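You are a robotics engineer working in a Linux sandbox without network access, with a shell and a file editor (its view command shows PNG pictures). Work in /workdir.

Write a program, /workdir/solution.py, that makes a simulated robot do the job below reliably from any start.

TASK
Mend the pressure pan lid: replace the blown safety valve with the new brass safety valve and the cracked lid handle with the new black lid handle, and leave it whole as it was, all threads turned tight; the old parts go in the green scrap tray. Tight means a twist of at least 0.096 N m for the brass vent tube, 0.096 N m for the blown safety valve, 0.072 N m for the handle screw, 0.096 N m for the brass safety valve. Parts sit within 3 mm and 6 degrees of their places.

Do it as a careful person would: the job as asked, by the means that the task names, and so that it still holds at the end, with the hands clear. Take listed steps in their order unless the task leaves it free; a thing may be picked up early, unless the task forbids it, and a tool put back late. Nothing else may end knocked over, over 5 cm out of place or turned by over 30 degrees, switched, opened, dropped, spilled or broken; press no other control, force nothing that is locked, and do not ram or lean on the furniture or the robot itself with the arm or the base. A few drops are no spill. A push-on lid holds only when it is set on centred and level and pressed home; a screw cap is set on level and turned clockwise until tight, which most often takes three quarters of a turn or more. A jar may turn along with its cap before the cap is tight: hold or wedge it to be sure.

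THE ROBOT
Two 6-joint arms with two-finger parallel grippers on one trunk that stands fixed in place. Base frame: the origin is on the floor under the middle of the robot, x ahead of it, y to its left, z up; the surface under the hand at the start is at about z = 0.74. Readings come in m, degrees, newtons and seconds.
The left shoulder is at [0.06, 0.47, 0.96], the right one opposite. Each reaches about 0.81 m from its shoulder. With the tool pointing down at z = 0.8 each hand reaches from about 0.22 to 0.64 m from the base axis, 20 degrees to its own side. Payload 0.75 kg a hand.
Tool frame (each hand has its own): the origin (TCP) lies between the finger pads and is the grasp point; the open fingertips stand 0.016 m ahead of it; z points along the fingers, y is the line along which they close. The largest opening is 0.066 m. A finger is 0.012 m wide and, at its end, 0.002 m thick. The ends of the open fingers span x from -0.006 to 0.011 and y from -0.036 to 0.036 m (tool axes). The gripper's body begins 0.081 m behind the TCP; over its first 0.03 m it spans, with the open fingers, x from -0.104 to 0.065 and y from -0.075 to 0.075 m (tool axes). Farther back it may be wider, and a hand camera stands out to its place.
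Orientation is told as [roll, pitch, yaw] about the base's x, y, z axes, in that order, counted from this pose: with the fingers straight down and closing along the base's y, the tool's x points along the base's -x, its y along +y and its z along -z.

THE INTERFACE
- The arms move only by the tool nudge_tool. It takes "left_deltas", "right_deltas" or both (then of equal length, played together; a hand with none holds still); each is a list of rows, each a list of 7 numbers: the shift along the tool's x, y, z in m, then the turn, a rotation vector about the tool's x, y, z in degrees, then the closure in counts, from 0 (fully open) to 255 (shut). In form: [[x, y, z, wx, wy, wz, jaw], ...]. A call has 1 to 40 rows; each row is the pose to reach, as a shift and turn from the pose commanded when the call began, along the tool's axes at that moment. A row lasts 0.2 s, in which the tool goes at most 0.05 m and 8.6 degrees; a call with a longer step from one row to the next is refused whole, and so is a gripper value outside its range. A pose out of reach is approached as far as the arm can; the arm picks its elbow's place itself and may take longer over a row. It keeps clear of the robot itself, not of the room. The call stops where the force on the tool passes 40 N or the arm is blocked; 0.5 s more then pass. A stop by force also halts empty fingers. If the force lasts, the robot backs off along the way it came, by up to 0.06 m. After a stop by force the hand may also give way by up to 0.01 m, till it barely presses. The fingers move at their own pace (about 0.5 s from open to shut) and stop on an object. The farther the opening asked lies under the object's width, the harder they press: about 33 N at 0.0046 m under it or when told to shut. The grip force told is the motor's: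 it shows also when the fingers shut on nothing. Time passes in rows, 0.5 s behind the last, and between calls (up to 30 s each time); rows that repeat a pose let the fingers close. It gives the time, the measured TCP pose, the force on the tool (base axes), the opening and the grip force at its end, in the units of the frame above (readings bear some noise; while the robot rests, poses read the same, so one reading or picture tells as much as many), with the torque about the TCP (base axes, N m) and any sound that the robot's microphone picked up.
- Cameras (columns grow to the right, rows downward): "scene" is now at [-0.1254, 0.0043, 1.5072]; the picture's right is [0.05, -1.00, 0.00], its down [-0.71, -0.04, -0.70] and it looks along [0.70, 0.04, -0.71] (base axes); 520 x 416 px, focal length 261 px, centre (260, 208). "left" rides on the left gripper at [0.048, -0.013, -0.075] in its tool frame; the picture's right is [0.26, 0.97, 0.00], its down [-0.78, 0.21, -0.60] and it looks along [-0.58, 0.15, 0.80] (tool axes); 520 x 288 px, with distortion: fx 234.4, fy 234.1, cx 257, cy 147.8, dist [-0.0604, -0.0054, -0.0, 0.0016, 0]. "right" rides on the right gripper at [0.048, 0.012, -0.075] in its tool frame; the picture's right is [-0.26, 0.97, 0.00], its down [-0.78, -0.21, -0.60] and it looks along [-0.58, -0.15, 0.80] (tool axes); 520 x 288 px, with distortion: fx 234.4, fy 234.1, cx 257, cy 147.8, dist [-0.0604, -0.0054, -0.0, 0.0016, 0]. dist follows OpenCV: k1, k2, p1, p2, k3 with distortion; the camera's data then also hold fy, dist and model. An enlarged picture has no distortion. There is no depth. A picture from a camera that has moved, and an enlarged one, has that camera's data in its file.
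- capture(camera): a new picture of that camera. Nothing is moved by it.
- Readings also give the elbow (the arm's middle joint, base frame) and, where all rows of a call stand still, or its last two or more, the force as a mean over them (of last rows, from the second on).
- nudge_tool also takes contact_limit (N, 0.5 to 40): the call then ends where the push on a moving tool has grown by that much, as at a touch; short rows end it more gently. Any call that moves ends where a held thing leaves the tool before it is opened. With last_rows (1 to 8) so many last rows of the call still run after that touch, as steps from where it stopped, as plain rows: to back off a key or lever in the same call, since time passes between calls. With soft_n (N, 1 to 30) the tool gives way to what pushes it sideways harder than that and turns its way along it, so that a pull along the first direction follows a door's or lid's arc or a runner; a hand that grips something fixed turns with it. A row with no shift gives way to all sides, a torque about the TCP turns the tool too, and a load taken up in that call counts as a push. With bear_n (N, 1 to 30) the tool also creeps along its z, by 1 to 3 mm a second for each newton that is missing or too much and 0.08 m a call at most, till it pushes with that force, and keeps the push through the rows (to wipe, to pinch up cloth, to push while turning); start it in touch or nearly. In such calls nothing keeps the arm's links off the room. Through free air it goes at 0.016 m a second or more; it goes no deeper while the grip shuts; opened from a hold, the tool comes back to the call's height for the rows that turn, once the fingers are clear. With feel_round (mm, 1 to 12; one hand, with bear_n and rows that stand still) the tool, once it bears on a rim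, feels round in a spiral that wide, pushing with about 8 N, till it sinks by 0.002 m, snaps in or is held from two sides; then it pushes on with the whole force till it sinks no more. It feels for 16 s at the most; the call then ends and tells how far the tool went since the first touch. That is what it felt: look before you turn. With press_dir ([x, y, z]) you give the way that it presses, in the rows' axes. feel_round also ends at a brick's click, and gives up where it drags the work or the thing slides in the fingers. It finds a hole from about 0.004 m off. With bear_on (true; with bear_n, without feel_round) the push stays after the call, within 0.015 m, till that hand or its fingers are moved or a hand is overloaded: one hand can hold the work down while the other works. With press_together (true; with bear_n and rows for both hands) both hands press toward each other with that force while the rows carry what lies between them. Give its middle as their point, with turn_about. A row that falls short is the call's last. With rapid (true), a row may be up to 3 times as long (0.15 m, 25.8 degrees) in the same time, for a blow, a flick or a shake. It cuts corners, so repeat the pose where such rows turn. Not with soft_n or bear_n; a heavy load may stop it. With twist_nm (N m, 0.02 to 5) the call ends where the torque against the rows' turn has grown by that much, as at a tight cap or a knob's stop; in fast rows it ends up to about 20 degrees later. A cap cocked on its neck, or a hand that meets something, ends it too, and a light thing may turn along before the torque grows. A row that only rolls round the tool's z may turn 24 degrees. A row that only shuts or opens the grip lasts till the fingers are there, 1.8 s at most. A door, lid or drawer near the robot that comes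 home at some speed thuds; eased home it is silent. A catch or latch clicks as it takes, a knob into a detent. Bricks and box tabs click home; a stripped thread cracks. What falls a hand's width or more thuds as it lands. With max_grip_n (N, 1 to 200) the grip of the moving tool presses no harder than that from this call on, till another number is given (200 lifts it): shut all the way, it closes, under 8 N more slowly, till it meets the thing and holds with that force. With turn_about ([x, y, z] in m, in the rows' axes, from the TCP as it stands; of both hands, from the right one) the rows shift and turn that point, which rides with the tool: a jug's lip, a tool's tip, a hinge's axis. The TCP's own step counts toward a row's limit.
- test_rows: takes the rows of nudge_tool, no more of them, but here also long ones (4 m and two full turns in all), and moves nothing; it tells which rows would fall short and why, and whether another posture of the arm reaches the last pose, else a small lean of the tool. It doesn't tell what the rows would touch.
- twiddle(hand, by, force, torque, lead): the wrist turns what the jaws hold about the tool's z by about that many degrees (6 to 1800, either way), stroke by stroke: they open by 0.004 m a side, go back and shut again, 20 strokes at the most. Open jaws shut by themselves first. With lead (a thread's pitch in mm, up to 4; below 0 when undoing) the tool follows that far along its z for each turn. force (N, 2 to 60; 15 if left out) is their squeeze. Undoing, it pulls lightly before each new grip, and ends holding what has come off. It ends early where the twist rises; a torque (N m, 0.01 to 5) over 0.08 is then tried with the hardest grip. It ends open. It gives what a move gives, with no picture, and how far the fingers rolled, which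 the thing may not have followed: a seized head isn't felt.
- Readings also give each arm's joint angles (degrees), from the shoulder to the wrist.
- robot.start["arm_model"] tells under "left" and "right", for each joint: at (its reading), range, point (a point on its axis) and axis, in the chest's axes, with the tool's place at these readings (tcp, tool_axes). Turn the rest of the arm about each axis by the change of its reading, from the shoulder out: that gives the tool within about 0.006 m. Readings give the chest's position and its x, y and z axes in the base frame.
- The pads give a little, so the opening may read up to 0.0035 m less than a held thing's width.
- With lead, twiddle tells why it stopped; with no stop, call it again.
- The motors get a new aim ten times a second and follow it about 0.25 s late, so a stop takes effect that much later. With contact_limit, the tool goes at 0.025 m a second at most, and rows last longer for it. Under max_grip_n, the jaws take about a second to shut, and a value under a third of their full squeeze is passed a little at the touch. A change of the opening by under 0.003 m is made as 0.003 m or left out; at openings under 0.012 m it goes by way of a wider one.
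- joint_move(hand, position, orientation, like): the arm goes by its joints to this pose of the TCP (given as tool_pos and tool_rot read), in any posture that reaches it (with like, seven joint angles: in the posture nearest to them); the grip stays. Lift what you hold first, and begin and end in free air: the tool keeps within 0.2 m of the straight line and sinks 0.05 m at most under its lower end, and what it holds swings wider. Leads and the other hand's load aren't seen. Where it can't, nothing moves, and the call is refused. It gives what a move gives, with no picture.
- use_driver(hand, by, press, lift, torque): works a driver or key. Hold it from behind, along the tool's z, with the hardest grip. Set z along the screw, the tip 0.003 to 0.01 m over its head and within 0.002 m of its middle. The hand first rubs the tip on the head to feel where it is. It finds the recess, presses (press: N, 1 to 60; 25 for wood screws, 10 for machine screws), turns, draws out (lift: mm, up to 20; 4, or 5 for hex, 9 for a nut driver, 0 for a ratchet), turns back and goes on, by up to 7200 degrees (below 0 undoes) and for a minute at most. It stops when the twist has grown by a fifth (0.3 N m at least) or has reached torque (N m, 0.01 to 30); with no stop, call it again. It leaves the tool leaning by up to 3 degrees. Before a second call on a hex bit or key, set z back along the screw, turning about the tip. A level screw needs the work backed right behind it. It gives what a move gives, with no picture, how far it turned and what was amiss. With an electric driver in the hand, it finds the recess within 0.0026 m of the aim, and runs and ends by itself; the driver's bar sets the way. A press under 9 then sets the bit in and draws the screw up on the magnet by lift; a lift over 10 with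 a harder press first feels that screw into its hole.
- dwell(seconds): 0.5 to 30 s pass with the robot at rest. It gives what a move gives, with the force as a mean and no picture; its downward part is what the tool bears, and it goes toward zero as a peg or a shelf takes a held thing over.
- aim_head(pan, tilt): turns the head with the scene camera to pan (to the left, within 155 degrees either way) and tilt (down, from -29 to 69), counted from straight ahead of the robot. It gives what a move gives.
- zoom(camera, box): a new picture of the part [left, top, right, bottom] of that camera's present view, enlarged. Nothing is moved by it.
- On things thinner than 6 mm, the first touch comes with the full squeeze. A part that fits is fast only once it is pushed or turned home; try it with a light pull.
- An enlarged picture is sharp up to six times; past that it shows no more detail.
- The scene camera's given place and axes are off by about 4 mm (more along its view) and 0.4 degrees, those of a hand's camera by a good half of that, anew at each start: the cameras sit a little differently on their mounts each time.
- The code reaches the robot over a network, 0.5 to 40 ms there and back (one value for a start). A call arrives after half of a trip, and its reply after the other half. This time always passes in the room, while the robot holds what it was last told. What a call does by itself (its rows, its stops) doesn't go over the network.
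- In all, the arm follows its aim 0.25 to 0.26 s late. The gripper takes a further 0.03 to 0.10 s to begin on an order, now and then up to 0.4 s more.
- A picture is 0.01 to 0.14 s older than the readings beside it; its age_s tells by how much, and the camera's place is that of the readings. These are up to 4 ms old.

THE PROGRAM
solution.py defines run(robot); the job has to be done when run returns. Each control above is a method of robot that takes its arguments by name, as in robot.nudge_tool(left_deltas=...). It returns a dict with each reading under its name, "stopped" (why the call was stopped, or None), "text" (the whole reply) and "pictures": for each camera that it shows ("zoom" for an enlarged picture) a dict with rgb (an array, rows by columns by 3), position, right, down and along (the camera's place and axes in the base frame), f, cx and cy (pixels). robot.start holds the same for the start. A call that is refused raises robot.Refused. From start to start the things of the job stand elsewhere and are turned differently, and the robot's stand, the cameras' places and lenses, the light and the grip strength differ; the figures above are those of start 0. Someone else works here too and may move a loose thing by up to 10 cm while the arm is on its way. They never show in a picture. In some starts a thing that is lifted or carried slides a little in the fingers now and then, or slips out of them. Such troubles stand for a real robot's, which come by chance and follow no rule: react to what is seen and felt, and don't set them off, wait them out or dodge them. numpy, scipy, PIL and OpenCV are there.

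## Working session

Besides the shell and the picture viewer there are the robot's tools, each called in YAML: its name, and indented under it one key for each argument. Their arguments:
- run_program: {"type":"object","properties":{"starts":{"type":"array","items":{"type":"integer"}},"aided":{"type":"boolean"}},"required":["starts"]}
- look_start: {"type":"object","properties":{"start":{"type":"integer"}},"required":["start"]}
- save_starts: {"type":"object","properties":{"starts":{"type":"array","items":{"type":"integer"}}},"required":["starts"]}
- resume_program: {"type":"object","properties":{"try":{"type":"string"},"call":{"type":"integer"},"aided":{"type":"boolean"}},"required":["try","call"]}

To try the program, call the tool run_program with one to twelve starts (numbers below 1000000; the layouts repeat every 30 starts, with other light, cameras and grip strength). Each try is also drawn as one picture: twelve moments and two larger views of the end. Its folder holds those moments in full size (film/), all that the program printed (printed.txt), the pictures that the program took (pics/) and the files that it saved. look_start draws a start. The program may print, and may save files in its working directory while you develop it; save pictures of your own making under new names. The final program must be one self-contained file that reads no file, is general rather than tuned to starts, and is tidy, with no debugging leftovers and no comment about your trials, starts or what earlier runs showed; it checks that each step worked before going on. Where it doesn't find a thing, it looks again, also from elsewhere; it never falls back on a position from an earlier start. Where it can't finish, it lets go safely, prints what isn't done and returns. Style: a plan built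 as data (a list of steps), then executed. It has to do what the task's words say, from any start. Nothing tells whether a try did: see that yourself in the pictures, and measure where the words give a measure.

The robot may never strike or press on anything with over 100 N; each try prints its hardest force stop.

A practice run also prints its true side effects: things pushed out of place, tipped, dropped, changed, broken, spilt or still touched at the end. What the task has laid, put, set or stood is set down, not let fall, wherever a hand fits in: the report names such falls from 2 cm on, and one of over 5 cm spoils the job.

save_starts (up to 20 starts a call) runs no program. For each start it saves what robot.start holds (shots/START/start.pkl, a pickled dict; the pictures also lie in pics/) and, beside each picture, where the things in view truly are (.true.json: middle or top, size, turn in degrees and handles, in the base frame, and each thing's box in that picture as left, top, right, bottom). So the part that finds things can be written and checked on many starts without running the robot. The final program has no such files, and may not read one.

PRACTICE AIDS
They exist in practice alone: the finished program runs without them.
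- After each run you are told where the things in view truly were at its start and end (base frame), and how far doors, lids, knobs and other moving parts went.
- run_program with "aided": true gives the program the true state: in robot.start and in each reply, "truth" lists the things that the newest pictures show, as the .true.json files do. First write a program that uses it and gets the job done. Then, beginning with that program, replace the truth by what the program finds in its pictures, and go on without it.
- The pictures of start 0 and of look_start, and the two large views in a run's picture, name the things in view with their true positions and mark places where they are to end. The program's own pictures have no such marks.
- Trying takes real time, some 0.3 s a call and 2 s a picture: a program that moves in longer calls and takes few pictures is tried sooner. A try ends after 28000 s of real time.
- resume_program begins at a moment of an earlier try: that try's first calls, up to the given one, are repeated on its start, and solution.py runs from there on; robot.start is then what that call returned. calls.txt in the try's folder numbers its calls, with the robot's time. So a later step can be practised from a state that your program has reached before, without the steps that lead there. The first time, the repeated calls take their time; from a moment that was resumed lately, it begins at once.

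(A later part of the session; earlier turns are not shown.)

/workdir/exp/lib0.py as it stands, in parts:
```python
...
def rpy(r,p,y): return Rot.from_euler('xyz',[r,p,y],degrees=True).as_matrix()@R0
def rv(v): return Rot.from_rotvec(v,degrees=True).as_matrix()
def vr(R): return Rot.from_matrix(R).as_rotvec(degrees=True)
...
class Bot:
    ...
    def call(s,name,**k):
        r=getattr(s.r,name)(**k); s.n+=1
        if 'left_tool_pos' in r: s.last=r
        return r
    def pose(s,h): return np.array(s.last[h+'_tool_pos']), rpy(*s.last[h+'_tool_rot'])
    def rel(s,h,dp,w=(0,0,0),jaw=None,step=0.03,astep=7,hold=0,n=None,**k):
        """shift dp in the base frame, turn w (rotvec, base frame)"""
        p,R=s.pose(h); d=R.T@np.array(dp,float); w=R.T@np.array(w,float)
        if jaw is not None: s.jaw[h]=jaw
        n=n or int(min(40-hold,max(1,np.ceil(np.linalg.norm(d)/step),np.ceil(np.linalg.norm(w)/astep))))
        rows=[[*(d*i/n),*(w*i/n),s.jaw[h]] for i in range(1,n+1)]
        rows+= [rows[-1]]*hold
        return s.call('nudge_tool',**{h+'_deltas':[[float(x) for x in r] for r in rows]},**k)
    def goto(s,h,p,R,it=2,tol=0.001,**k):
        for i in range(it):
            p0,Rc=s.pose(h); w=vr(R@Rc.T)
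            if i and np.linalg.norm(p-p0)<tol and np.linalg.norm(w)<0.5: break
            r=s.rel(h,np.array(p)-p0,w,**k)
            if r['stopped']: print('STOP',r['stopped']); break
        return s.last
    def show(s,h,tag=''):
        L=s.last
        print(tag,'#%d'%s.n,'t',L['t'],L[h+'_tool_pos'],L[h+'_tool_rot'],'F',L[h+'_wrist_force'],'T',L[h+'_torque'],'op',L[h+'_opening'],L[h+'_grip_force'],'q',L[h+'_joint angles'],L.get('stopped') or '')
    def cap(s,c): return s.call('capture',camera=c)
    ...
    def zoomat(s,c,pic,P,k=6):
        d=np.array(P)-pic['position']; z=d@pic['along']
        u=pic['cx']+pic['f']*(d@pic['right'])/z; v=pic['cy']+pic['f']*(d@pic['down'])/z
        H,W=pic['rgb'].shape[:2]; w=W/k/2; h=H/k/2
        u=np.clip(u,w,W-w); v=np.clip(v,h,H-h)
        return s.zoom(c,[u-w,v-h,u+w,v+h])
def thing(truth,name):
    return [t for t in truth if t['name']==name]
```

View /workdir/view/a.png

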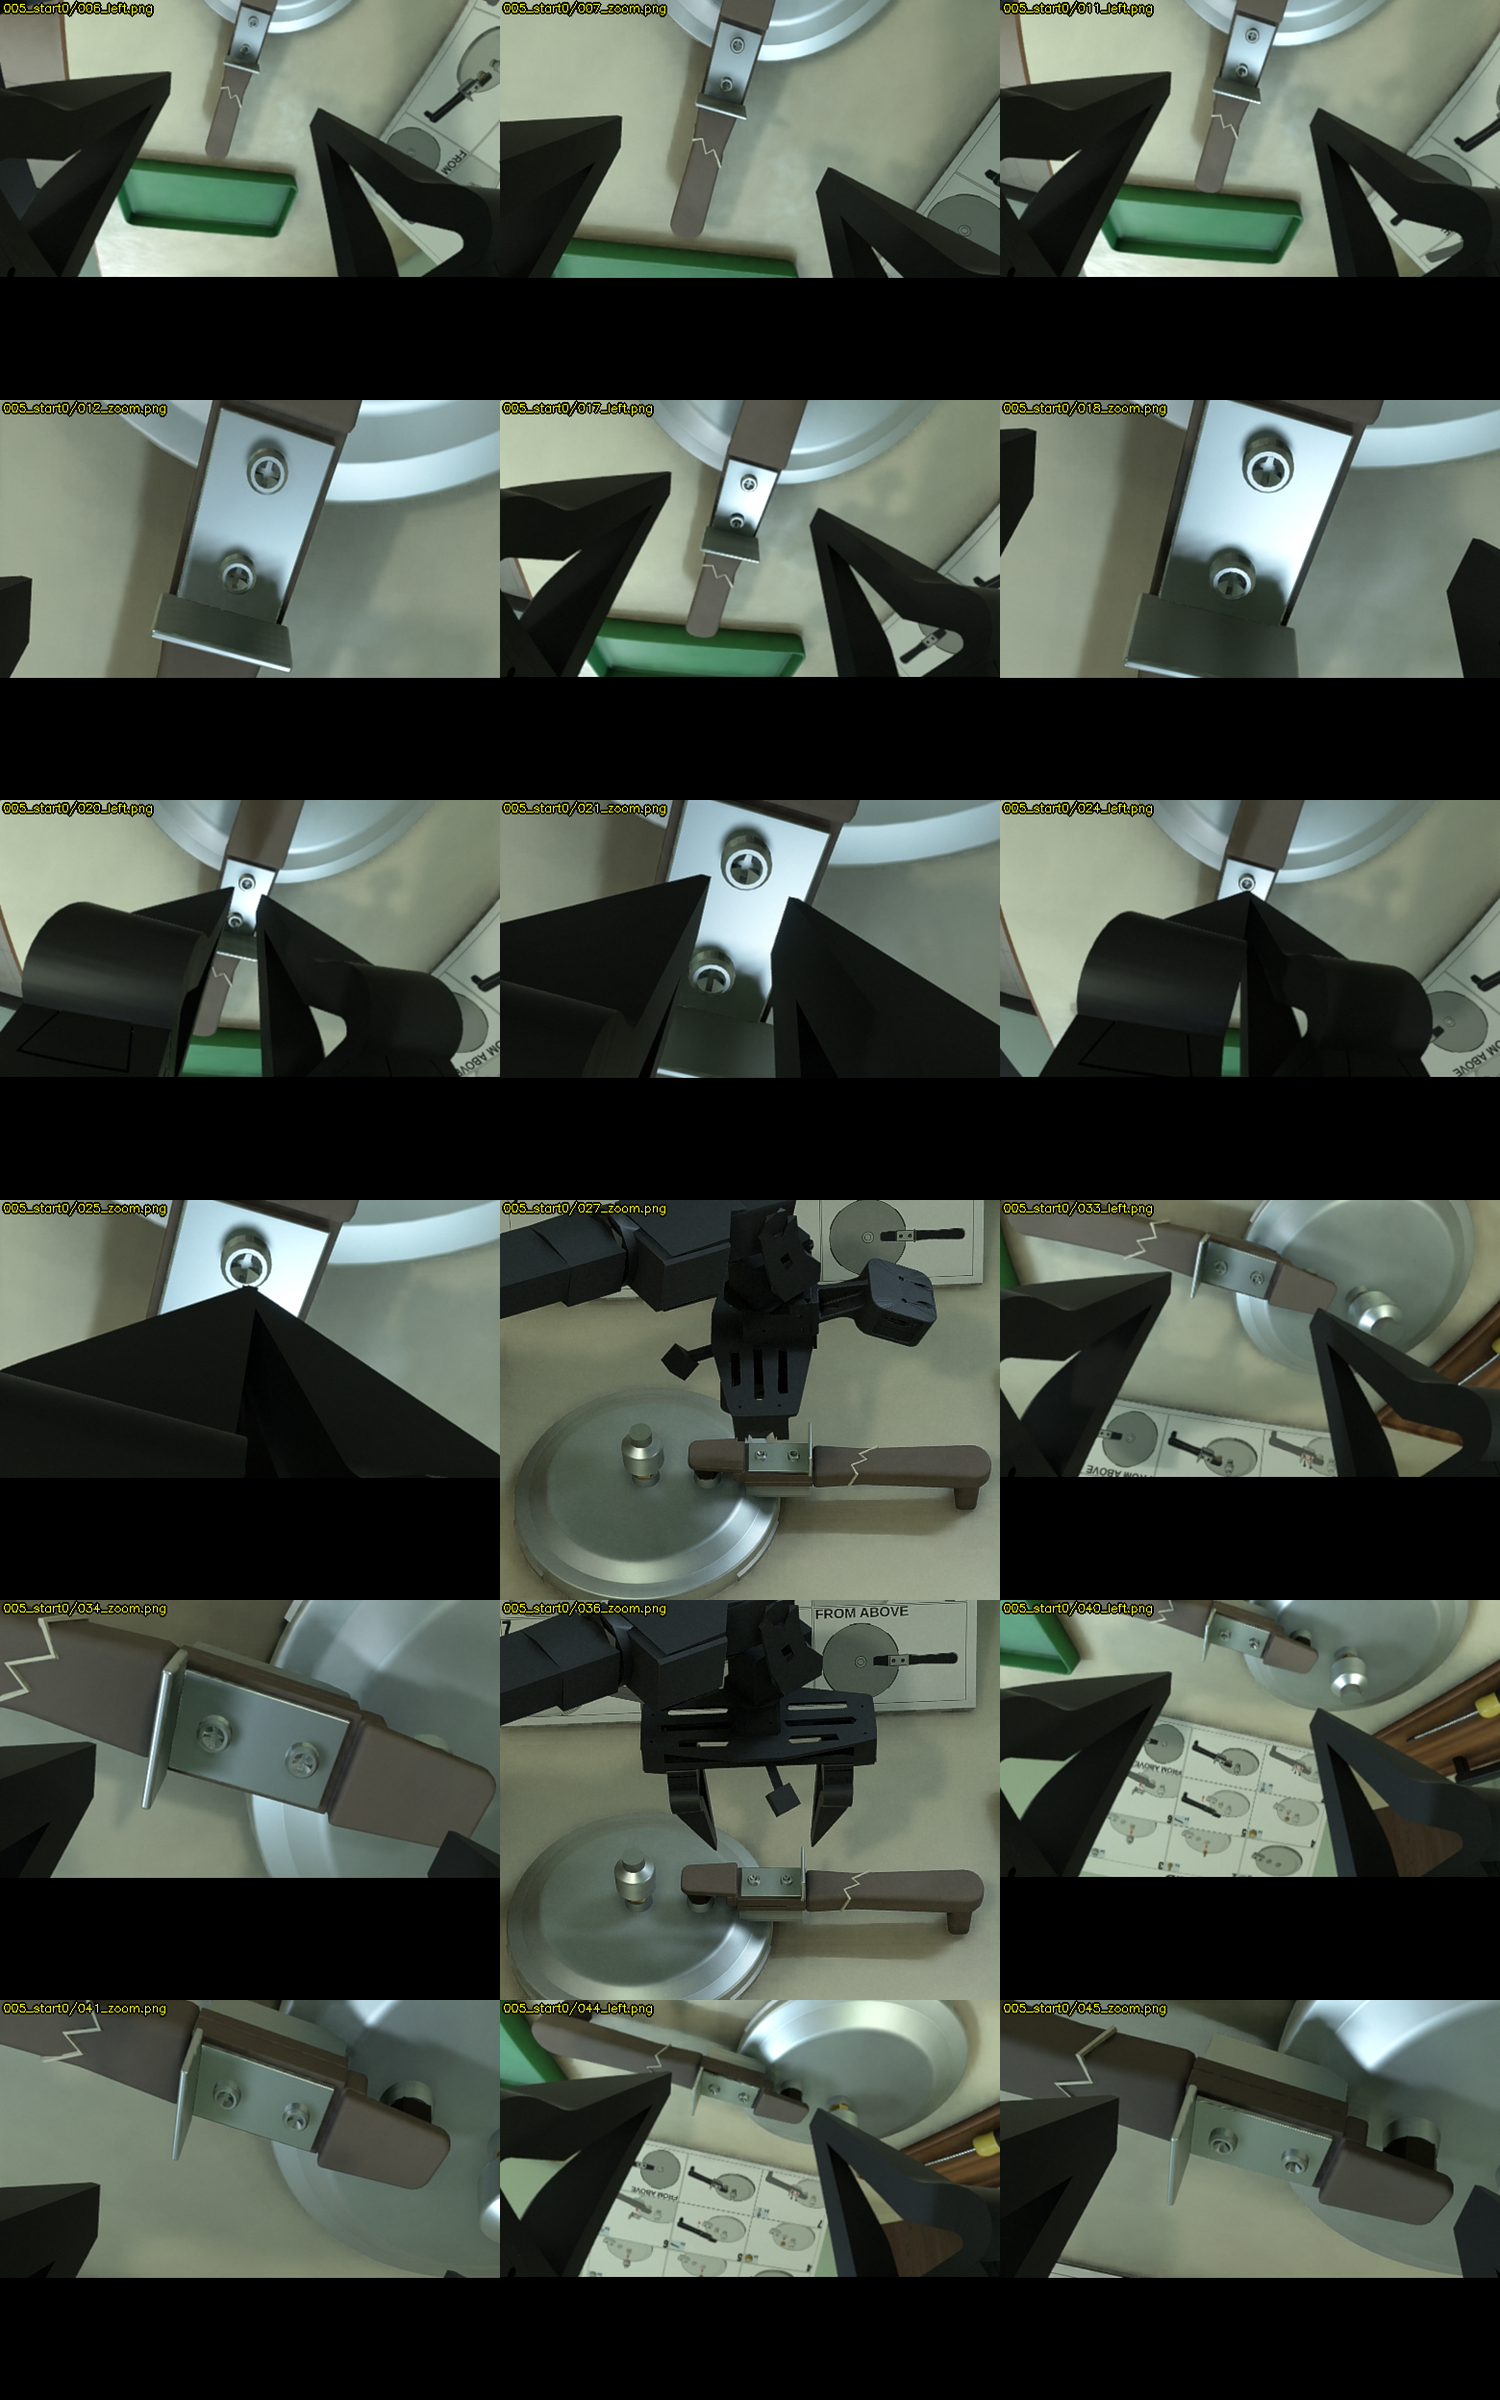

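```bash
cd /workdir; cat > exp/e3.py <<'EOF'
import pickle
def run(robot):
    b=Bot(robot); h='left'
    p,R=b.pose(h); cp,cR=p.copy(),R.copy()
    LOG=[]
    def cmd(path,tag,hold=0):
        nonlocal cp,cR
        rows=[[*map(float,cR.T@(P-cp)),*map(float,vr(cR.T@Q)),0] for P,Q in path]
        rows+=[rows[-1]]*hold
        r=b.call('nudge_tool',left_deltas=rows)
        cp,cR=path[-1]
        p,R=b.pose(h)
        LOG.append(dict(tag=tag,cp=cp,cR=cR,p=p,R=R,q=r['left_joint angles'],F=r['left_wrist_force'],T=r['left_torque'],t=r['t']))
        print(tag,r['t'],'cmd',np.round((cp-P0)*1e3,1),'got',np.round((p-P0)*1e3,1),'rot',np.round(vr(R@Q0.T),1),r['left_wrist_force'],r['left_torque'],r['left_joint angles'],r['stopped'] or '')
    def line(P,Q,n): 
        w=vr(Q@cR.T); return [(cp+(P-cp)*i/n,rv(w*i/n)@cR) for i in range(1,n+1)]
    P0=np.array([0.42,0.10,0.87]); Q0=rpy(0,0,-90)
    cmd(line(P0,Q0,14),'go')
    cmd(line(P0,Q0,1),'wait');cmd(line(P0,Q0,1),'wait',8)
    for ax in range(3):
        for s in [1,2,3,4,6,8,10,9,8,7,6,4,2,0]:
            d=np.zeros(3); d[ax]=s*1e-3
            cmd(line(P0+d,Q0,1),'ax%d'%ax)
    for s in [1,2,3,4,3,2,1,0]:
        cmd(line(P0,rv([0,0,s])@Q0,1),'yaw')
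    pickle.dump(LOG,open('log.pkl','wb'))
EOF
cat exp/lib0.py exp/e3.py > solution.py
```

```text
(no output)
```

run_program:
  starts: [0]

```text
start 0: the program ran to its end; ended at 43 s after 53 calls; force stops 0; side effects: none; picture: runs/006_start0/film.png
truly, at the start (base frame, m): pressure pan lid middle [0.438, 0.129, 0.76], turned -87.0 degrees; black lid handle middle [0.442, 0.469, 0.773], turned -2.0 degrees; steel hand guard middle [0.442, 0.041, 0.801], turned -87.0 degrees; small whistle weight middle [0.437, 0.14, 0.802], turned -87.0 degrees; handle screw middle [0.441, 0.055, 0.785], turned -87.0 degrees; cracked lid handle middle [0.444, -0.003, 0.769], turned -87.0 degrees; scrap tray top [0.463, -0.25, 0.744], turned -79.0 degrees; green scrap tray middle [0.463, -0.25, 0.755], turned -79.0 degrees; cross screwdriver middle [0.437, 0.343, 0.759], turned -2.0 degrees; repair tray middle [0.44, 0.405, 0.76], turned -92.0 degrees
truly, at the end (base frame, m): pressure pan lid middle [0.438, 0.129, 0.76], turned -87.0 degrees; black lid handle middle [0.442, 0.469, 0.773], turned -2.0 degrees; steel hand guard middle [0.442, 0.041, 0.801], turned -87.0 degrees; small whistle weight middle [0.437, 0.14, 0.802], turned -87.0 degrees; handle screw middle [0.441, 0.055, 0.785], turned -87.0 degrees; blown safety valve middle [0.439, 0.095, 0.779], turned -87.0 degrees; cracked lid handle middle [0.444, -0.003, 0.769], turned -87.0 degrees; scrap tray top [0.463, -0.25, 0.744], turned -79.0 degrees; cross screwdriver middle [0.437, 0.343, 0.759], turned -2.0 degrees; green scrap tray middle [0.463, -0.25, 0.755], turned -79.0 degrees; pan lid leaflet middle [0.758, 0.094, 0.873], turned -84.0 degrees; repair tray middle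 [0.44, 0.405, 0.76], turned -92.0 degrees
69.7, 0.1, 73.1, -44.5] 
ax2 31.2 cmd [0. 0. 8.] got [0.  1.7 3.1] rot [ 0.3  0.4 -0.1] [-3.4, 4.0, -1.9] [-0.11, -0.18, -0.04] [45.6, 37.6, 0.0, 69.6, 0.1, 73.3, -44.5] 
ax2 31.9 cmd [ 0.  0. 10.] got [0.1 1.2 5.2] rot [ 0.3  0.4 -0.1] [-4.0, 3.8, -1.8] [-0.09, -0.18, -0.06] [45.6, 37.6, 0.0, 69.2, 0.1, 73.8, -44.5] 
ax2 32.6 cmd [0. 0. 9.] got [0.2 1.1 5.4] rot [ 0.3  0.4 -0.1] [-2.3, 2.1, -1.3] [0.0, -0.06, -0.07] [45.6, 37.6, 0.0, 69.2, 0.1, 73.8, -44.5] 
ax2 33.4 cmd [0. 0. 8.] got [0.2 1.  5.5] rot [ 0.3  0.4 -0.1] [-1.2, 1.3, -0.7] [0.11, 0.07, -0.05] [45.7, 37.6, 0.0, 69.2, 0.1, 73.8, -44.5] 
ax2 34.1 cmd [0. 0. 7.] got [0.2 0.9 5.5] rot [ 0.2  0.4 -0.1] [-1.5, 0.9, 0.5] [0.16, 0.13, -0.05] [45.7, 37.5, 0.0, 69.1, 0.1, 73.8, -44.5] 
ax2 34.8 cmd [0. 0. 6.] got [0.9 0.4 5.4] rot [ 0.1  0.2 -0.1] [2.0, -3.0, 0.1] [0.16, 0.09, -0.04] [45.7, 37.5, 0.0, 69.2, 0.1, 73.5, -44.5] 
ax2 35.5 cmd [0. 0. 4.] got [ 1.6 -0.4  5.6] rot [-0.1  0.  -0.1] [2.6, -1.8, 2.1] [0.19, 0.09, -0.02] [45.7, 37.5, 0.0, 69.2, 0.1, 73.3, -44.5] 
ax2 36.3 cmd [0. 0. 2.] got [ 2.  -0.9  5.3] rot [-0.3 -0.1 -0.1] [2.4, -2.3, 2.0] [0.19, 0.12, -0.05] [45.7, 37.5, 0.0, 69.2, 0.1, 73.0, -44.5] 
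ax2 37.0 cmd [0. 0. 0.] got [ 2.  -1.   5.2] rot [-0.3 -0.1 -0.1] [1.1, 0.7, 2.9] [0.19, 0.1, -0.01] [45.7, 37.6, 0.0, 69.2, 0.1, 72.9, -44.5] 
yaw 37.7 cmd [0. 0. 0.] got [ 1.9 -0.8  4.5] rot [-0.2 -0.1  0.8] [-0.9, -0.8, 2.0] [0.09, 0.14, 0.01] [45.7, 37.6, 0.0, 69.2, 0.1, 72.9, -43.6] 
yaw 38.4 cmd [0. 0. 0.] got [ 1.9 -0.8  4.4] rot [-0.2 -0.1  1.7] [-0.7, 0.9, 1.4] [-0.01, 0.02, -0.02] [45.7, 37.6, 0.0, 69.3, 0.1, 72.9, -42.7] 
yaw 39.3 cmd [0. 0. 0.] got [ 1.4 -1.1  2.6] rot [-0.4 -0.1  2.7] [-0.5, 0.7, 0.8] [0.0, -0.03, 0.0] [45.7, 37.6, 0.0, 69.6, 0.2, 72.5, -41.7] 
yaw 40.0 cmd [0. 0. 0.] got [ 1.2 -0.9  2.5] rot [-0.3 -0.   3.8] [-2.4, 3.4, -0.1] [-0.17, -0.11, -0.01] [45.7, 37.7, 0.0, 69.6, 0.2, 72.6, -40.7] 
yaw 40.7 cmd [0. 0. 0.] got [ 1.  -0.7  2.4] rot [-0.2  0.1  3.6] [-1.5, 2.9, 0.4] [-0.17, -0.14, 0.05] [45.7, 37.7, 0.0, 69.6, 0.2, 72.6, -40.9] 
yaw 41.5 cmd [0. 0. 0.] got [ 0.7 -0.3  2.4] rot [-0.2  0.1  2.3] [-2.6, 3.1, 0.0] [-0.19, -0.16, 0.03] [45.7, 37.7, 0.0, 69.6, 0.2, 72.7, -42.1] 
yaw 42.4 cmd [0. 0. 0.] got [ 0.5 -0.1  0.5] rot [-0.2  0.1  1.6] [-3.3, 4.3, -1.1] [-0.16, -0.08, 0.04] [45.7, 37.7, 0.0, 69.9, 0.2, 72.4, -42.8] 
yaw 43.1 cmd [0. 0. 0.] got [-0.1  0.6  0.6] rot [-0.   0.3  0.4] [0.7, 0.5, 0.4] [0.1, 0.2, 0.03] [45.7, 37.7, 0.0, 69.9, 0.2, 72.6, -44.0]
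```

```bash
cd /workdir; cat runs/006_start0/printed.txt | tr -s ' ' | cut -c1-170 | head -42
```

```text
go 3.3 cmd [0. 0. 0.] got [-3.2 0.8 1.8] rot [ 0.1 0.1 -0.1] [-6.3, 6.8, 1.1] [0.11, 0.16, 0.02] [46.0, 37.1, 0.0, 70.6, 0.0, 72.5, -44.1] 
wait 4.1 cmd [0. 0. 0.] got [-3. 0.6 1.8] rot [ 0.1 0.1 -0.1] [-5.4, 5.4, 1.2] [0.13, 0.16, 0.0] [46.0, 37.2, 0.0, 70.6, 0.0, 72.4, -44.1] 
wait 6.4 cmd [0. 0. 0.] got [-2.4 0.4 1.9] rot [ 0.1 0.1 -0.1] [-5.6, 5.1, 0.9] [0.1, 0.2, 0.03] [46.0, 37.2, 0.0, 70.5, 0.0, 72.4, -44.1] 
ax0 7.1 cmd [1. 0. 0.] got [-1.4 0.5 1.1] rot [ 0.1 -0. -0.1] [-6.6, 7.1, 0.7] [0.04, 0.1, 0.02] [45.9, 37.4, 0.0, 70.3, 0.0, 72.4, -44.2] 
ax0 7.9 cmd [2. 0. 0.] got [ 0.4 -1.2 2.1] rot [-0.2 -0.2 -0.1] [-7.5, 7.3, -0.4] [-0.14, -0.11, 0.0] [45.9, 37.6, 0.0, 69.8, 0.0, 72.4, -44.3] 
ax0 8.6 cmd [3. 0. 0.] got [ 1.3 -1. 1.6] rot [-0.2 -0.2 -0.1] [-8.0, 7.0, 0.3] [-0.17, -0.09, 0.02] [45.8, 37.7, 0.0, 69.7, 0.0, 72.4, -44.3] 
ax0 9.3 cmd [4. 0. 0.] got [ 2.1 -0.7 2.2] rot [-0.2 -0.2 -0.1] [-7.0, 7.7, 0.1] [-0.18, -0.16, 0.05] [45.7, 37.8, 0.0, 69.4, 0.0, 72.5, -44.4] 
ax0 10.1 cmd [6. 0. 0.] got [ 4.2 -1.5 1.2] rot [-0.1 -0.2 -0.1] [-6.7, 7.6, -1.1] [-0.14, -0.11, 0.04] [45.6, 38.3, 0.0, 68.7, 0.0, 72.8, -44.5] 
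ax0 10.8 cmd [8. 0. 0.] got [ 5.8 -1.2 1.5] rot [-0.1 -0.2 -0.1] [-7.7, 7.7, 0.2] [-0.16, -0.13, 0.01] [45.4, 38.5, 0.0, 68.3, 0.0, 73.1, -44.7] 
ax0 11.5 cmd [10. 0. 0.] got [ 8.9 -1. 1.5] rot [-0.2 -0.2 -0.1] [-8.0, 6.2, -0.3] [-0.18, -0.13, 0.04] [45.2, 38.9, 0.0, 67.6, 0.0, 73.4, -44.9] 
ax0 12.2 cmd [9. 0. 0.] got [ 9. -1. 1.5] rot [-0.2 -0.2 -0.1] [-1.4, 0.4, 1.5] [0.05, 0.08, 0.02] [45.2, 38.9, 0.0, 67.5, -0.1, 73.4, -44.9] 
ax0 13.0 cmd [8. 0. 0.] got [ 9. -0.9 1.4] rot [-0.1 -0.2 -0.1] [3.2, -2.9, 1.6] [0.08, 0.09, 0.02] [45.2, 38.9, 0.0, 67.6, -0.1, 73.4, -44.9] 
ax0 13.7 cmd [7. 0. 0.] got [ 7.7 -0.1 0. ] rot [ 0. 0. -0.1] [2.9, -4.5, 2.3] [0.14, 0.14, -0.02] [45.2, 38.9, 0.0, 67.9, -0.1, 73.3, -44.9] 
ax0 14.4 cmd [6. 0. 0.] got [ 7.6 -0.1 -0.1] rot [ 0. 0. -0.1] [3.6, -4.0, 1.5] [0.12, 0.14, -0.04] [45.2, 38.9, 0.0, 67.9, -0.1, 73.3, -44.9] 
ax0 15.1 cmd [4. 0. 0.] got [ 4.8 -0.7 -2.8] rot [ 0.2 0.2 -0.1] [5.3, -5.2, 0.9] [0.12, 0.15, -0.01] [45.5, 38.9, 0.0, 68.5, -0.1, 73.0, -44.7] 
ax0 15.9 cmd [2. 0. 0.] got [ 3.1 0.2 -4.8] rot [ 0.4 0.4 -0.1] [7.4, -6.3, -0.1] [0.14, 0.17, 0.03] [45.5, 38.8, 0.0, 68.9, -0.1, 72.8, -44.6] 
ax0 16.6 cmd [0. 0. 0.] got [ 0.6 0.9 -7.2] rot [ 0.7 0.7 -0.1] [7.5, -7.8, -0.6] [0.16, 0.13, -0.03] [45.7, 38.8, 0.0, 69.4, 0.0, 72.7, -44.5] 
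ax1 17.3 cmd [0. 1. 0.] got [ 0.6 0.9 -7.2] rot [ 0.6 0.7 -0.1] [7.0, -7.6, -0.8] [0.2, 0.03, 0.01] [45.7, 38.8, 0.0, 69.4, 0.0, 72.7, -44.5] 
ax1 18.1 cmd [0. 2. 0.] got [-0.1 1.6 -8.7] rot [ 0.7 0.7 -0.1] [7.7, -8.2, -1.6] [0.23, 0.08, -0.02] [45.7, 38.8, 0.0, 69.8, 0.0, 72.4, -44.5] 
ax1 18.8 cmd [0. 3. 0.] got [-0.2 1.9 -9.2] rot [ 0.7 0.8 -0.1] [8.0, -9.1, -0.8] [0.2, 0.11, 0.0] [45.7, 38.8, 0.0, 70.0, 0.0, 72.4, -44.5] 
ax1 19.5 cmd [0. 4. 0.] got [ -1.4 2.9 -10.6] rot [ 0.8 0.9 -0.1] [8.1, -9.0, -2.2] [0.22, 0.07, -0.01] [45.7, 38.6, 0.0, 70.5, 0.0, 72.1, -44.5] 
ax1 20.2 cmd [0. 6. 0.] got [-1.5 4.9 -9.5] rot [ 0.8 0.8 -0.1] [9.2, -9.0, -1.8] [0.18, 0.1, -0.01] [45.5, 38.2, 0.0, 71.0, 0.0, 71.9, -44.6] 
ax1 21.0 cmd [0. 8. 0.] got [-0.3 6.9 -9.6] rot [ 0.7 0.8 -0.1] [9.3, -9.5, -1.6] [0.19, 0.1, 0.0] [45.3, 38.1, 0.0, 71.2, 0.0, 71.8, -44.9] 
ax1 21.7 cmd [ 0. 10. 0.] got [-1.5 9.1 -9.1] rot [ 0.8 0.9 -0.2] [8.6, -9.0, -1.4] [0.18, 0.09, 0.01] [45.2, 37.6, 0.0, 72.0, 0.0, 71.6, -45.1] 
ax1 22.4 cmd [0. 9. 0.] got [-1.1 9.8 -9. ] rot [ 0.8 0.9 -0.1] [5.6, -4.6, -2.4] [0.12, -0.02, 0.01] [45.1, 37.6, 0.0, 72.1, 0.0, 71.5, -45.1] 
ax1 23.1 cmd [0. 8. 0.] got [-1.1 9.7 -8.8] rot [ 0.8 0.8 -0.1] [1.4, -2.1, -2.2] [0.01, -0.06, -0.04] [45.1, 37.5, 0.0, 72.1, 0.0, 71.5, -45.1] 
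ax1 23.9 cmd [0. 7. 0.] got [-1. 9.6 -8.6] rot [ 0.7 0.8 -0.1] [-0.7, 0.9, -2.2] [-0.01, -0.12, -0.07] [45.1, 37.5, 0.0, 72.1, 0.0, 71.5, -45.1] 
ax1 24.6 cmd [0. 6. 0.] got [ 0.3 8.4 -6.8] rot [ 0.5 0.6 -0.1] [-2.6, 2.1, -4.1] [-0.09, -0.2, -0.05] [45.1, 37.5, 0.0, 71.7, 0.0, 71.6, -45.1] 
ax1 25.3 cmd [0. 4. 0.] got [-0.1 6. -4.9] rot [ 0.3 0.4 -0.1] [-2.0, 3.2, -1.9] [-0.09, -0.24, -0.03] [45.3, 37.5, 0.0, 71.4, 0.0, 71.7, -44.9] 
ax1 26.1 cmd [0. 2. 0.] got [ 0.3 3.8 -2.4] rot [ 0.2 0.3 -0.1] [-4.2, 4.5, -1.1] [-0.1, -0.21, -0.01] [45.5, 37.5, 0.0, 70.8, 0.0, 72.0, -44.7] 
ax1 26.8 cmd [0. 0. 0.] got [0.6 1.8 0.2] rot [ 0. 0.1 -0.1] [-6.5, 6.0, -1.1] [-0.1, -0.21, -0.03] [45.6, 37.5, 0.0, 70.3, 0.0, 72.2, -44.6] 
ax2 27.5 cmd [0. 0. 1.] got [0.8 1.5 0.9] rot [ 0. 0.1 -0.1] [-6.0, 5.3, -1.1] [-0.08, -0.2, -0.04] [45.6, 37.5, 0.0, 70.1, 0.0, 72.4, -44.6] 
ax2 28.3 cmd [0. 0. 2.] got [0.5 1.2 1.4] rot [ 0. 0.1 -0.1] [-5.1, 5.6, -0.4] [-0.1, -0.2, -0.03] [45.6, 37.5, 0.0, 70.0, 0.0, 72.6, -44.5] 
ax2 29.0 cmd [0. 0. 3.] got [0.5 1.1 1.4] rot [ 0. 0.1 -0.1] [-4.7, 4.5, -1.1] [-0.11, -0.16, -0.02] [45.6, 37.5, 0.0, 70.0, 0.1, 72.6, -44.5] 
ax2 29.7 cmd [0. 0. 4.] got [0.2 1.2 2.2] rot [ 0.1 0.2 -0.1] [-5.5, 5.4, -2.5] [-0.1, -0.19, -0.05] [45.6, 37.6, 0.0, 69.8, 0.1, 72.9, -44.5] 
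ax2 30.4 cmd [0. 0. 6.] got [0.1 1.3 2.7] rot [ 0.2 0.3 -0.1] [-2.9, 3.5, -1.0] [-0.11, -0.17, 0.0] [45.6, 37.6, 0.0, 69.7, 0.1, 73.1, -44.5] 
ax2 31.2 cmd [0. 0. 8.] got [0. 1.7 3.1] rot [ 0.3 0.4 -0.1] [-3.4, 4.0, -1.9] [-0.11, -0.18, -0.04] [45.6, 37.6, 0.0, 69.6, 0.1, 73.3, -44.5] 
ax2 31.9 cmd [ 0. 0. 10.] got [0.1 1.2 5.2] rot [ 0.3 0.4 -0.1] [-4.0, 3.8, -1.8] [-0.09, -0.18, -0.06] [45.6, 37.6, 0.0, 69.2, 0.1, 73.8, -44.5] 
ax2 32.6 cmd [0. 0. 9.] got [0.2 1.1 5.4] rot [ 0.3 0.4 -0.1] [-2.3, 2.1, -1.3] [0.0, -0.06, -0.07] [45.6, 37.6, 0.0, 69.2, 0.1, 73.8, -44.5] 
ax2 33.4 cmd [0. 0. 8.] got [0.2 1. 5.5] rot [ 0.3 0.4 -0.1] [-1.2, 1.3, -0.7] [0.11, 0.07, -0.05] [45.7, 37.6, 0.0, 69.2, 0.1, 73.8, -44.5] 
ax2 34.1 cmd [0. 0. 7.] got [0.2 0.9 5.5] rot [ 0.2 0.4 -0.1] [-1.5, 0.9, 0.5] [0.16, 0.13, -0.05] [45.7, 37.5, 0.0, 69.1, 0.1, 73.8, -44.5] 
ax2 34.8 cmd [0. 0. 6.] got [0.9 0.4 5.4] rot [ 0.1 0.2 -0.1] [2.0, -3.0, 0.1] [0.16, 0.09, -0.04] [45.7, 37.5, 0.0, 69.2, 0.1, 73.5, -44.5] 
```

```bash
cd /workdir; cat > exp/kin.py <<'EOF'
class Kin:
    def __init__(s,m,chest):
        J=[0,1,3,4,5,6]
        s.at=np.array(m['at'])[J]; s.pt=np.array(m['point'])[J]+chest
        a=np.array(m['axis'])[J]; s.ax=a/np.linalg.norm(a,axis=1)[:,None]
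        s.rng=np.array(m['range'])[J]
        s.p=np.array(m['tcp'])+chest
        U,_,V=np.linalg.svd(np.array(m['tool_axes']).T); s.R=U@V
    def fk(s,q,jac=False):
        R=np.eye(3); t=np.zeros(3); A=[];P=[]
        for a,p,d in zip(s.ax,s.pt,np.radians(q-s.at)):
            A.append(R@a);P.append(R@p+t)
            Q=cv2.Rodrigues(a*d)[0]
            t=t+R@(p-Q@p); R=R@Q
        p=R@s.p+t
        if not jac: return p,R@s.R
        A=np.array(A); return p,R@s.R,np.vstack([np.cross(A,p-np.array(P)).T,A.T])
    def ik(s,p,R,q):
        q=np.array(q,float)
        for i in range(50):
            p0,R0_,J=s.fk(q,True)
            e=np.r_[p-p0,cv2.Rodrigues(R@R0_.T)[0].ravel()]
            d=np.degrees(np.linalg.solve(J.T@J+1e-8*np.eye(6),J.T@e))
            q+=d*min(1,10/max(1e-9,abs(d).max()))
            if abs(d).max()<1e-4: break
        return q
EOF
cat > tools/an1.py <<'EOF'
exec(open('exp/lib0.py').read()); exec(open('exp/kin.py').read())
import pickle,sys
st=pickle.load(open('shots/0/start.pkl','rb'))
K=Kin(st['arm_model']['left'],np.array(st['chest position']))
L=pickle.load(open(sys.argv[1],'rb'))
for l in L:
    q=np.array(l['q'])[[0,1,3,4,5,6]]
    qm=K.ik(l['p'],l['R'],q); qc=K.ik(l['cp'],l['cR'],q)
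    J=K.fk(qm,True)[2]; tau=J.T@np.r_[l['F'],l['T']]
    print(l['tag'],np.round(qm,2),'e',np.round(qc-qm,2),'tau',np.round(tau,2), np.round(abs(q-qm).max(),2))
EOF
python3 tools/an1.py runs/006_start0/log.pkl | tr -s ' '; python3 -c "import matplotlib; print('mpl')"
```

```text
go [ 45.98 37.05 70.82 -0.03 72.31 -44.16] e [-0.19 0.6 -0.72 -0. -0.02 -0.09] tau [-0.12 0.44 2.58 0.01 2.04 0.02] 0.22
wait [ 45.98 37.11 70.72 -0.03 72.36 -44.16] e [-0.19 0.54 -0.61 -0. -0.07 -0.09] tau [ 0.07 0.26 2.09 0.05 1.73 -0. ] 0.12
wait [ 45.95 37.22 70.5 -0.03 72.47 -44.19] e [-0.16 0.43 -0.4 -0. -0.18 -0.06] tau [0.22 0.41 2.15 0.17 1.72 0.03] 0.09
ax0 [ 45.89 37.35 70.42 -0.1 72.34 -44.23] e [-0.18 0.44 -0.58 0.07 0.07 -0.1 ] tau [-0.13 0.6 2.72 0.01 2.03 0.02] 0.12
ax0 [ 45.85 37.54 69.87 -0.03 72.34 -44.29] e [-0.22 0.4 -0.3 0. 0.18 -0.12] tau [ 0.15 0.95 2.97 0.07 1.91 -0. ] 0.07
ax0 [ 45.76 37.68 69.73 -0.03 72.35 -44.37] e [-0.21 0.41 -0.42 0. 0.3 -0.11] tau [0.42 0.6 2.8 0.22 1.93 0.02] 0.07
ax0 [ 45.68 37.71 69.55 -0.03 72.5 -44.46] e [-0.21 0.53 -0.51 0. 0.27 -0.11] tau [-0.24 0.62 2.73 -0.05 1.84 0.05] 0.15
ax0 [ 45.6 38.26 68.76 -0.1 72.81 -44.52] e [-0.29 0.28 -0.26 0.08 0.2 -0.21] tau [-0.32 1.29 3.05 -0.07 1.84 0.04] 0.1
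ax0 [ 45.45 38.43 68.39 -0.1 73.01 -44.67] e [-0.29 0.4 -0.43 0.08 0.24 -0.21] tau [0.03 0.65 2.86 0.04 1.97 0.01] 0.1
ax0 [ 45.17 38.81 67.69 -0.03 73.25 -44.97] e [-0.16 0.32 -0.29 0. 0.25 -0.06] tau [0.64 0.83 2.73 0.29 1.79 0.04] 0.15
ax0 [ 45.16 38.83 67.66 -0.03 73.26 -44.98] e [-0.08 0.16 0.02 0. 0.11 0.02] tau [ 0.35 -0.58 0.02 0.16 0.34 0.02] 0.16
ax0 [ 45.18 38.87 67.6 -0.1 73.35 -44.94] e [-0.02 -0.04 0.35 0.07 -0.1 0.06] tau [-0.14 -1.1 -1.57 -0.03 -0.74 0.02] 0.05
ax0 [ 45.19 38.8 68.01 -0.03 73.23 -44.95] e [ 0.05 -0.12 0.22 0. -0.1 0.15] tau [ 0.6 -1.47 -1.96 0.21 -0.85 -0.02] 0.11
ax0 [ 45.2 38.8 68.04 -0.03 73.2 -44.94] e [ 0.12 -0.26 0.46 0. -0.19 0.22] tau [ 0.18 -1.08 -1.79 0.05 -0.89 -0.04] 0.14
ax0 [ 45.46 38.85 68.48 -0.03 72.99 -44.68] e [ 0.01 -0.62 0.56 -0. -0.23 0.11] tau [-0.06 -0.97 -2.21 -0.01 -1.29 -0.01] 0.07
ax0 [ 45.53 38.81 68.96 -0.02 72.84 -44.61] e [ 0.1 -0.87 0.61 -0. -0.31 0.2 ] tau [-0.48 -0.65 -2.57 -0.13 -1.71 0.03] 0.08
ax0 [ 45.67 38.81 69.44 -0.02 72.78 -44.47] e [ 0.12 -1.16 0.66 -0.01 -0.49 0.22] tau [ 0.07 -0.54 -2.8 -0.01 -1.96 -0.03] 0.08
ax1 [ 45.64 38.76 69.54 0.05 72.66 -44.52] e [ 0.07 -1.26 0.83 -0.08 -0.49 0.19] tau [ 0.15 -0.43 -2.65 -0.05 -1.9 0.01] 0.14
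ax1 [ 45.67 38.71 69.93 -0.02 72.39 -44.47] e [-0.04 -1.36 0.71 -0.01 -0.34 0.06] tau [ 0.13 -0.07 -2.65 -0.06 -2.03 -0.02] 0.13
ax1 [ 45.63 38.74 69.98 0.06 72.38 -44.53] e [-0.07 -1.53 0.92 -0.08 -0.45 0.05] tau [ 0.33 -0.57 -3.14 0.07 -2.2 0. ] 0.07
ax1 [ 45.64 38.62 70.48 0.06 72.14 -44.52] e [-0.17 -1.56 0.68 -0.09 -0.32 -0.04] tau [ 0.26 0.12 -2.78 -0.01 -2.22 -0.01] 0.06
ax1 [ 45.52 38.18 71.06 -0.02 71.93 -44.61] e [-0.2 -1.42 0.64 -0.01 -0.35 -0.11] tau [-0.12 -0.16 -3.14 -0.1 -2.38 -0.01] 0.06
ax1 [ 45.25 38.02 71.37 0.05 71.71 -44.91] e [-0.08 -1.54 0.84 -0.08 -0.36 0.04] tau [ 0.04 -0.3 -3.33 -0.04 -2.46 0. ] 0.17
ax1 [ 45.17 37.59 72.04 0.04 71.61 -45.09] e [-0.16 -1.41 0.69 -0.07 -0.48 0.05] tau [ 0.11 -0.33 -3.16 -0.01 -2.3 0.01] 0.04
ax1 [ 45.08 37.54 72.11 0.04 71.58 -45.08] e [ 0. -1.21 0.36 -0.07 -0.35 0.12] tau [-0.38 0.58 -1.43 -0.23 -1.38 0.01] 0.08
ax1 [ 45.12 37.49 72.16 -0.03 71.51 -45.02] e [ 0.05 -1.02 0.05 -0. -0.16 0.14] tau [ 0.29 0.84 -0.17 0.03 -0.54 -0.04] 0.08
ax1 [ 45.09 37.46 72.19 0.05 71.46 -45.07] e [ 0.15 -0.84 -0.23 -0.07 0.01 0.27] tau [-0. 1.14 0.86 -0.12 0.13 -0.07] 0.09
ax1 [ 45.08 37.49 71.77 0.04 71.56 -45.08] e [ 0.24 -0.72 -0.07 -0.07 0.02 0.36] tau [ 0.23 2.21 1.94 -0.02 0.45 -0.05] 0.07
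ax1 [ 45.3 37.44 71.46 0.05 71.63 -44.86] e [ 0.18 -0.38 -0.29 -0.08 0.18 0.3 ] tau [-0.39 1.09 1.4 -0.27 0.5 -0.03] 0.07
ax1 [ 45.44 37.55 70.77 0.05 72.08 -44.72] e [ 0.19 -0.2 -0.13 -0.08 -0.03 0.32] tau [-0.07 0.91 1.9 -0.11 1.01 -0.01] 0.08
ax1 [ 45.57 37.5 70.32 0.05 72.29 -44.59] e [ 0.22 0.14 -0.22 -0.07 0.01 0.34] tau [ 0.26 1.14 2.67 -0. 1.55 -0.03] 0.09
ax2 [ 45.58 37.53 70.13 0.05 72.45 -44.58] e [ 0.21 0.05 -0.11 -0.07 -0.01 0.33] tau [ 0.34 1.08 2.44 0.01 1.4 -0.04] 0.05
ax2 [ 45.63 37.5 70.09 0.05 72.52 -44.53] e [ 0.16 0.02 -0.15 -0.07 0.06 0.28] tau [-0.11 0.67 2.1 -0.13 1.3 -0.03] 0.09
ax2 [ 45.64 37.51 70.06 0.05 72.53 -44.53] e [ 0.15 -0.06 -0.2 -0.07 0.2 0.28] tau [ 0.13 0.95 2.01 -0. 1.11 -0.02] 0.07
ax2 [ 45.65 37.51 69.92 0.05 72.83 -44.51] e [ 0.14 -0.12 -0.14 -0.08 0.05 0.26] tau [ 0.13 1.76 2.74 -0.05 1.33 -0.05] 0.12
ax2 [ 45.65 37.55 69.74 0.05 73.1 -44.51] e [ 0.14 -0.29 -0.14 -0.08 0.07 0.26] tau [-0.19 0.71 1.4 -0.11 0.71 0. ] 0.05
ax2 [ 45.63 37.55 69.66 0.05 73.33 -44.53] e [ 0.16 -0.42 -0.22 -0.08 0.15 0.28] tau [-0.15 1.23 1.85 -0.13 0.84 -0.04] 0.06
ax2 [ 45.66 37.5 69.32 0.05 73.71 -44.5 ] e [ 0.13 -0.5 -0.06 -0.08 0.07 0.25] tau [ 0.17 1.2 1.9 -0.04 0.91 -0.06] 0.12
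ax2 [ 45.66 37.52 69.25 0.05 73.76 -44.5 ] e [ 0.13 -0.45 0.1 -0.08 -0.14 0.25] tau [ 0.16 0.89 1.22 -0.03 0.58 -0.07] 0.08
ax2 [ 45.67 37.53 69.21 0.05 73.79 -44.5 ] e [ 0.12 -0.4 0.22 -0.08 -0.31 0.24] tau [ 0.02 0.64 0.83 -0.05 0.48 -0.05] 0.07
ax2 [ 45.65 37.49 69.28 0.12 73.69 -44.54] e [ 0.14 -0.3 0.24 -0.15 -0.36 0.28] tau [ 0.28 0.09 0.55 0.05 0.54 -0.05] 0.18
ax2 [ 45.66 37.52 69.25 0.05 73.48 -44.5 ] e [ 0.13 -0.27 0.36 -0.08 -0.3 0.25] tau [ 0.38 -0.17 -0.87 0.07 -0.53 -0.04] 0.05
ax2 [ 45.67 37.53 69.2 0.04 73.24 -44.5 ] e [ 0.12 -0.14 0.57 -0.07 -0.36 0.24] tau [-0.29 -1.15 -1.29 -0.19 -0.42 -0.02] 0.06
ax2 [ 45.65 37.52 69.27 0.12 72.96 -44.54] e [ 0.14 -0.01 0.67 -0.15 -0.38 0.28] tau [-0.01 -1.1 -1.31 -0.08 -0.45 -0.05] 0.07
ax2 [ 45.65 37.54 69.25 0.12 72.96 -44.53] e [ 0.13 0.1 0.85 -0.15 -0.67 0.28] tau [-0.65 -1.32 -0.71 -0.3 0.15 -0.01] 0.06
yaw [ 45.68 37.6 69.3 0.04 72.94 -43.58] e [ 0.11 0.05 0.81 -0.07 -0.64 0.33] tau [ 0.61 -0.87 -0.4 0.27 0.17 0.01] 0.1
yaw [ 45.68 37.6 69.3 0.04 72.92 -42.68] e [ 0.11 0.05 0.8 -0.06 -0.63 0.43] tau [-0.05 -0.62 -0.07 -0.01 0.23 -0.02] 0.06
yaw [ 45.69 37.58 69.7 0.17 72.39 -41.71] e [ 0.1 0.07 0.4 -0.2 -0.1 0.46] tau [-0.07 -0.36 -0.01 -0.05 0.15 -0. ] 0.11
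yaw [ 45.69 37.63 69.64 0.18 72.55 -40.61] e [ 0.1 0.02 0.46 -0.2 -0.25 0.36] tau [-0.33 0.21 1.02 -0.09 0.62 -0.01] 0.09
yaw [ 45.68 37.68 69.57 0.19 72.71 -40.82] e [ 0.1 -0.03 0.53 -0.22 -0.42 -0.43] tau [-0.54 -0.15 0.57 -0.15 0.4 0.05] 0.11
yaw [ 45.68 37.58 69.75 0.19 72.63 -42.13] e [ 0.11 0.07 0.35 -0.22 -0.34 -0.12] tau [-0.19 0.11 0.92 -0.03 0.56 0.03] 0.15
yaw [ 45.68 37.65 70.01 0.19 72.31 -42.83] e [ 0.11 0. 0.09 -0.22 -0.02 -0.42] tau [-0.37 0.88 1.71 -0.06 0.9 0.04] 0.11
yaw [ 45.67 37.66 69.97 0.2 72.62 -44.04] e [ 0.12 -0.01 0.13 -0.23 -0.33 -0.21] tau [-0.47 -0.01 0.06 -0.08 0.19 0.03] 0.07Traceback (most recent call last):
  File "<string>", line 1, in <module>
    import matplotlib; print('mpl')
    ^^^^^^^^^^^^^^^^^
ModuleNotFoundError: No module named 'matplotlib'
```

```bash
cd /workdir; cat >> exp/lib0.py <<'EOF'
import pickle
REC=[]
_call=Bot.call
def _rec(s,name,**k):
    r=_call(s,name,**k)
    for c,p in r.get('pictures',{}).items():
        REC.append(dict(cam=k.get('camera'),kind=c,pic=p,tag=getattr(s,'tag',''),read={a:v for a,v in s.last.items() if a not in('pictures','text','truth','arm_model')},truth=r.get('truth')))
    return r
Bot.call=_rec
def dump(): pickle.dump(REC,open('rec.pkl','wb'))
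EOF
cat > exp/e4.py <<'EOF'
def run(robot):
    b=Bot(robot)
    T=robot.start['truth']
    w=np.array(thing(T,'small whistle weight')[0]['centre']); yaw=thing(T,'pressure pan lid')[0]['yaw']
    ex=np.array([np.cos(np.radians(yaw)),np.sin(np.radians(yaw)),0]); ez=np.array([0,0,1.]); ey=np.cross(ez,ex)
    O=np.array([w[0],w[1],0.74])
    b.goto('right',np.array([0.4,-0.5,0.90]),rpy(0,0,-60),it=2)
    pic=robot.start['pictures']['right']
    b.tag='finger'
    for jaw in (0,80,150,200):
        r=b.rel('right',[0,0,0],jaw=jaw,hold=4); pic=b.cap('right')['pictures']['right']; p,R=b.pose('right'); o=r['right_opening']/2
        for sg in(-1,1): b.zoomat('right',pic,p+R@[0,sg*(o+0.003),0.008],4)
    def view(p,R,zs=()):
        b.goto('left',p,R,it=2); b.show('left',str(p))
        r=b.cap('left'); pic=r['pictures']['left']
        for P,k in zs: b.zoomat('left',pic,P,k)
    def look(P,d,az,el,zs):
        # camera at distance d from P, azimuth az (direction of view), elevation el
        R=rv([0,0,az])@rpy(0,-(53-el),0)
        a=np.array([np.cos(np.radians(az))*np.cos(np.radians(el)),np.sin(np.radians(az))*np.cos(np.radians(el)),-np.sin(np.radians(el))])
        R=rv(np.cross(ez,a)/np.linalg.norm(np.cross(ez,a))*-14)@R
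        C=P-a*d; view(C-R@[0.048,-0.013,-0.075],R,zs)
    S=O+0.097*ex+0.05*ez; V=O+0.045*ex+0.04*ez; E=O+0.22*ex+0.04*ez
    b.tag='lid'
    look(S,0.25,yaw,70,[(S,2),(S,5),(E,3)])
    look(S,0.22,yaw+45,55,[(S,2),(S,4),(V,4)])
    look(S,0.20,yaw+90,45,[(S,2),(S,4),(V,4),(E,3)])
    look(S,0.22,yaw+90,30,[(S,2),(S,4),(V,4),(E,3)])
    look(S,0.25,yaw-30,50,[(S,2),(S,4),(V,4)])
    look(S,0.20,yaw+90,85,[(S,2),(S,4),(V,4),(E,3)])
    b.tag='tray'
    H=np.array(thing(T,'black lid handle')[0]['centre']); Hs=H+[-0.05,0,0.01]; K=H+[-0.08,-0.065,-0.015]
    b.goto('left',np.array([0.35,0.3,0.98]),rpy(0,0,0),it=1)
    look(Hs,0.25,0,75,[(Hs,2),(Hs,4),(K,3)])
    look(Hs,0.22,90,35,[(Hs,2),(Hs,4),(K,3)])
    look(Hs,0.25,45,50,[(Hs,2),(Hs,4),(K,3)])
    V=np.array([0.502,0.551,0.749])
    look(V,0.18,0,60,[(V,6)])
    look(V,0.18,-30,35,[(V,6)])
    dump()
EOF
cat exp/lib0.py exp/e4.py > solution.py
```

```text
(no output)
```

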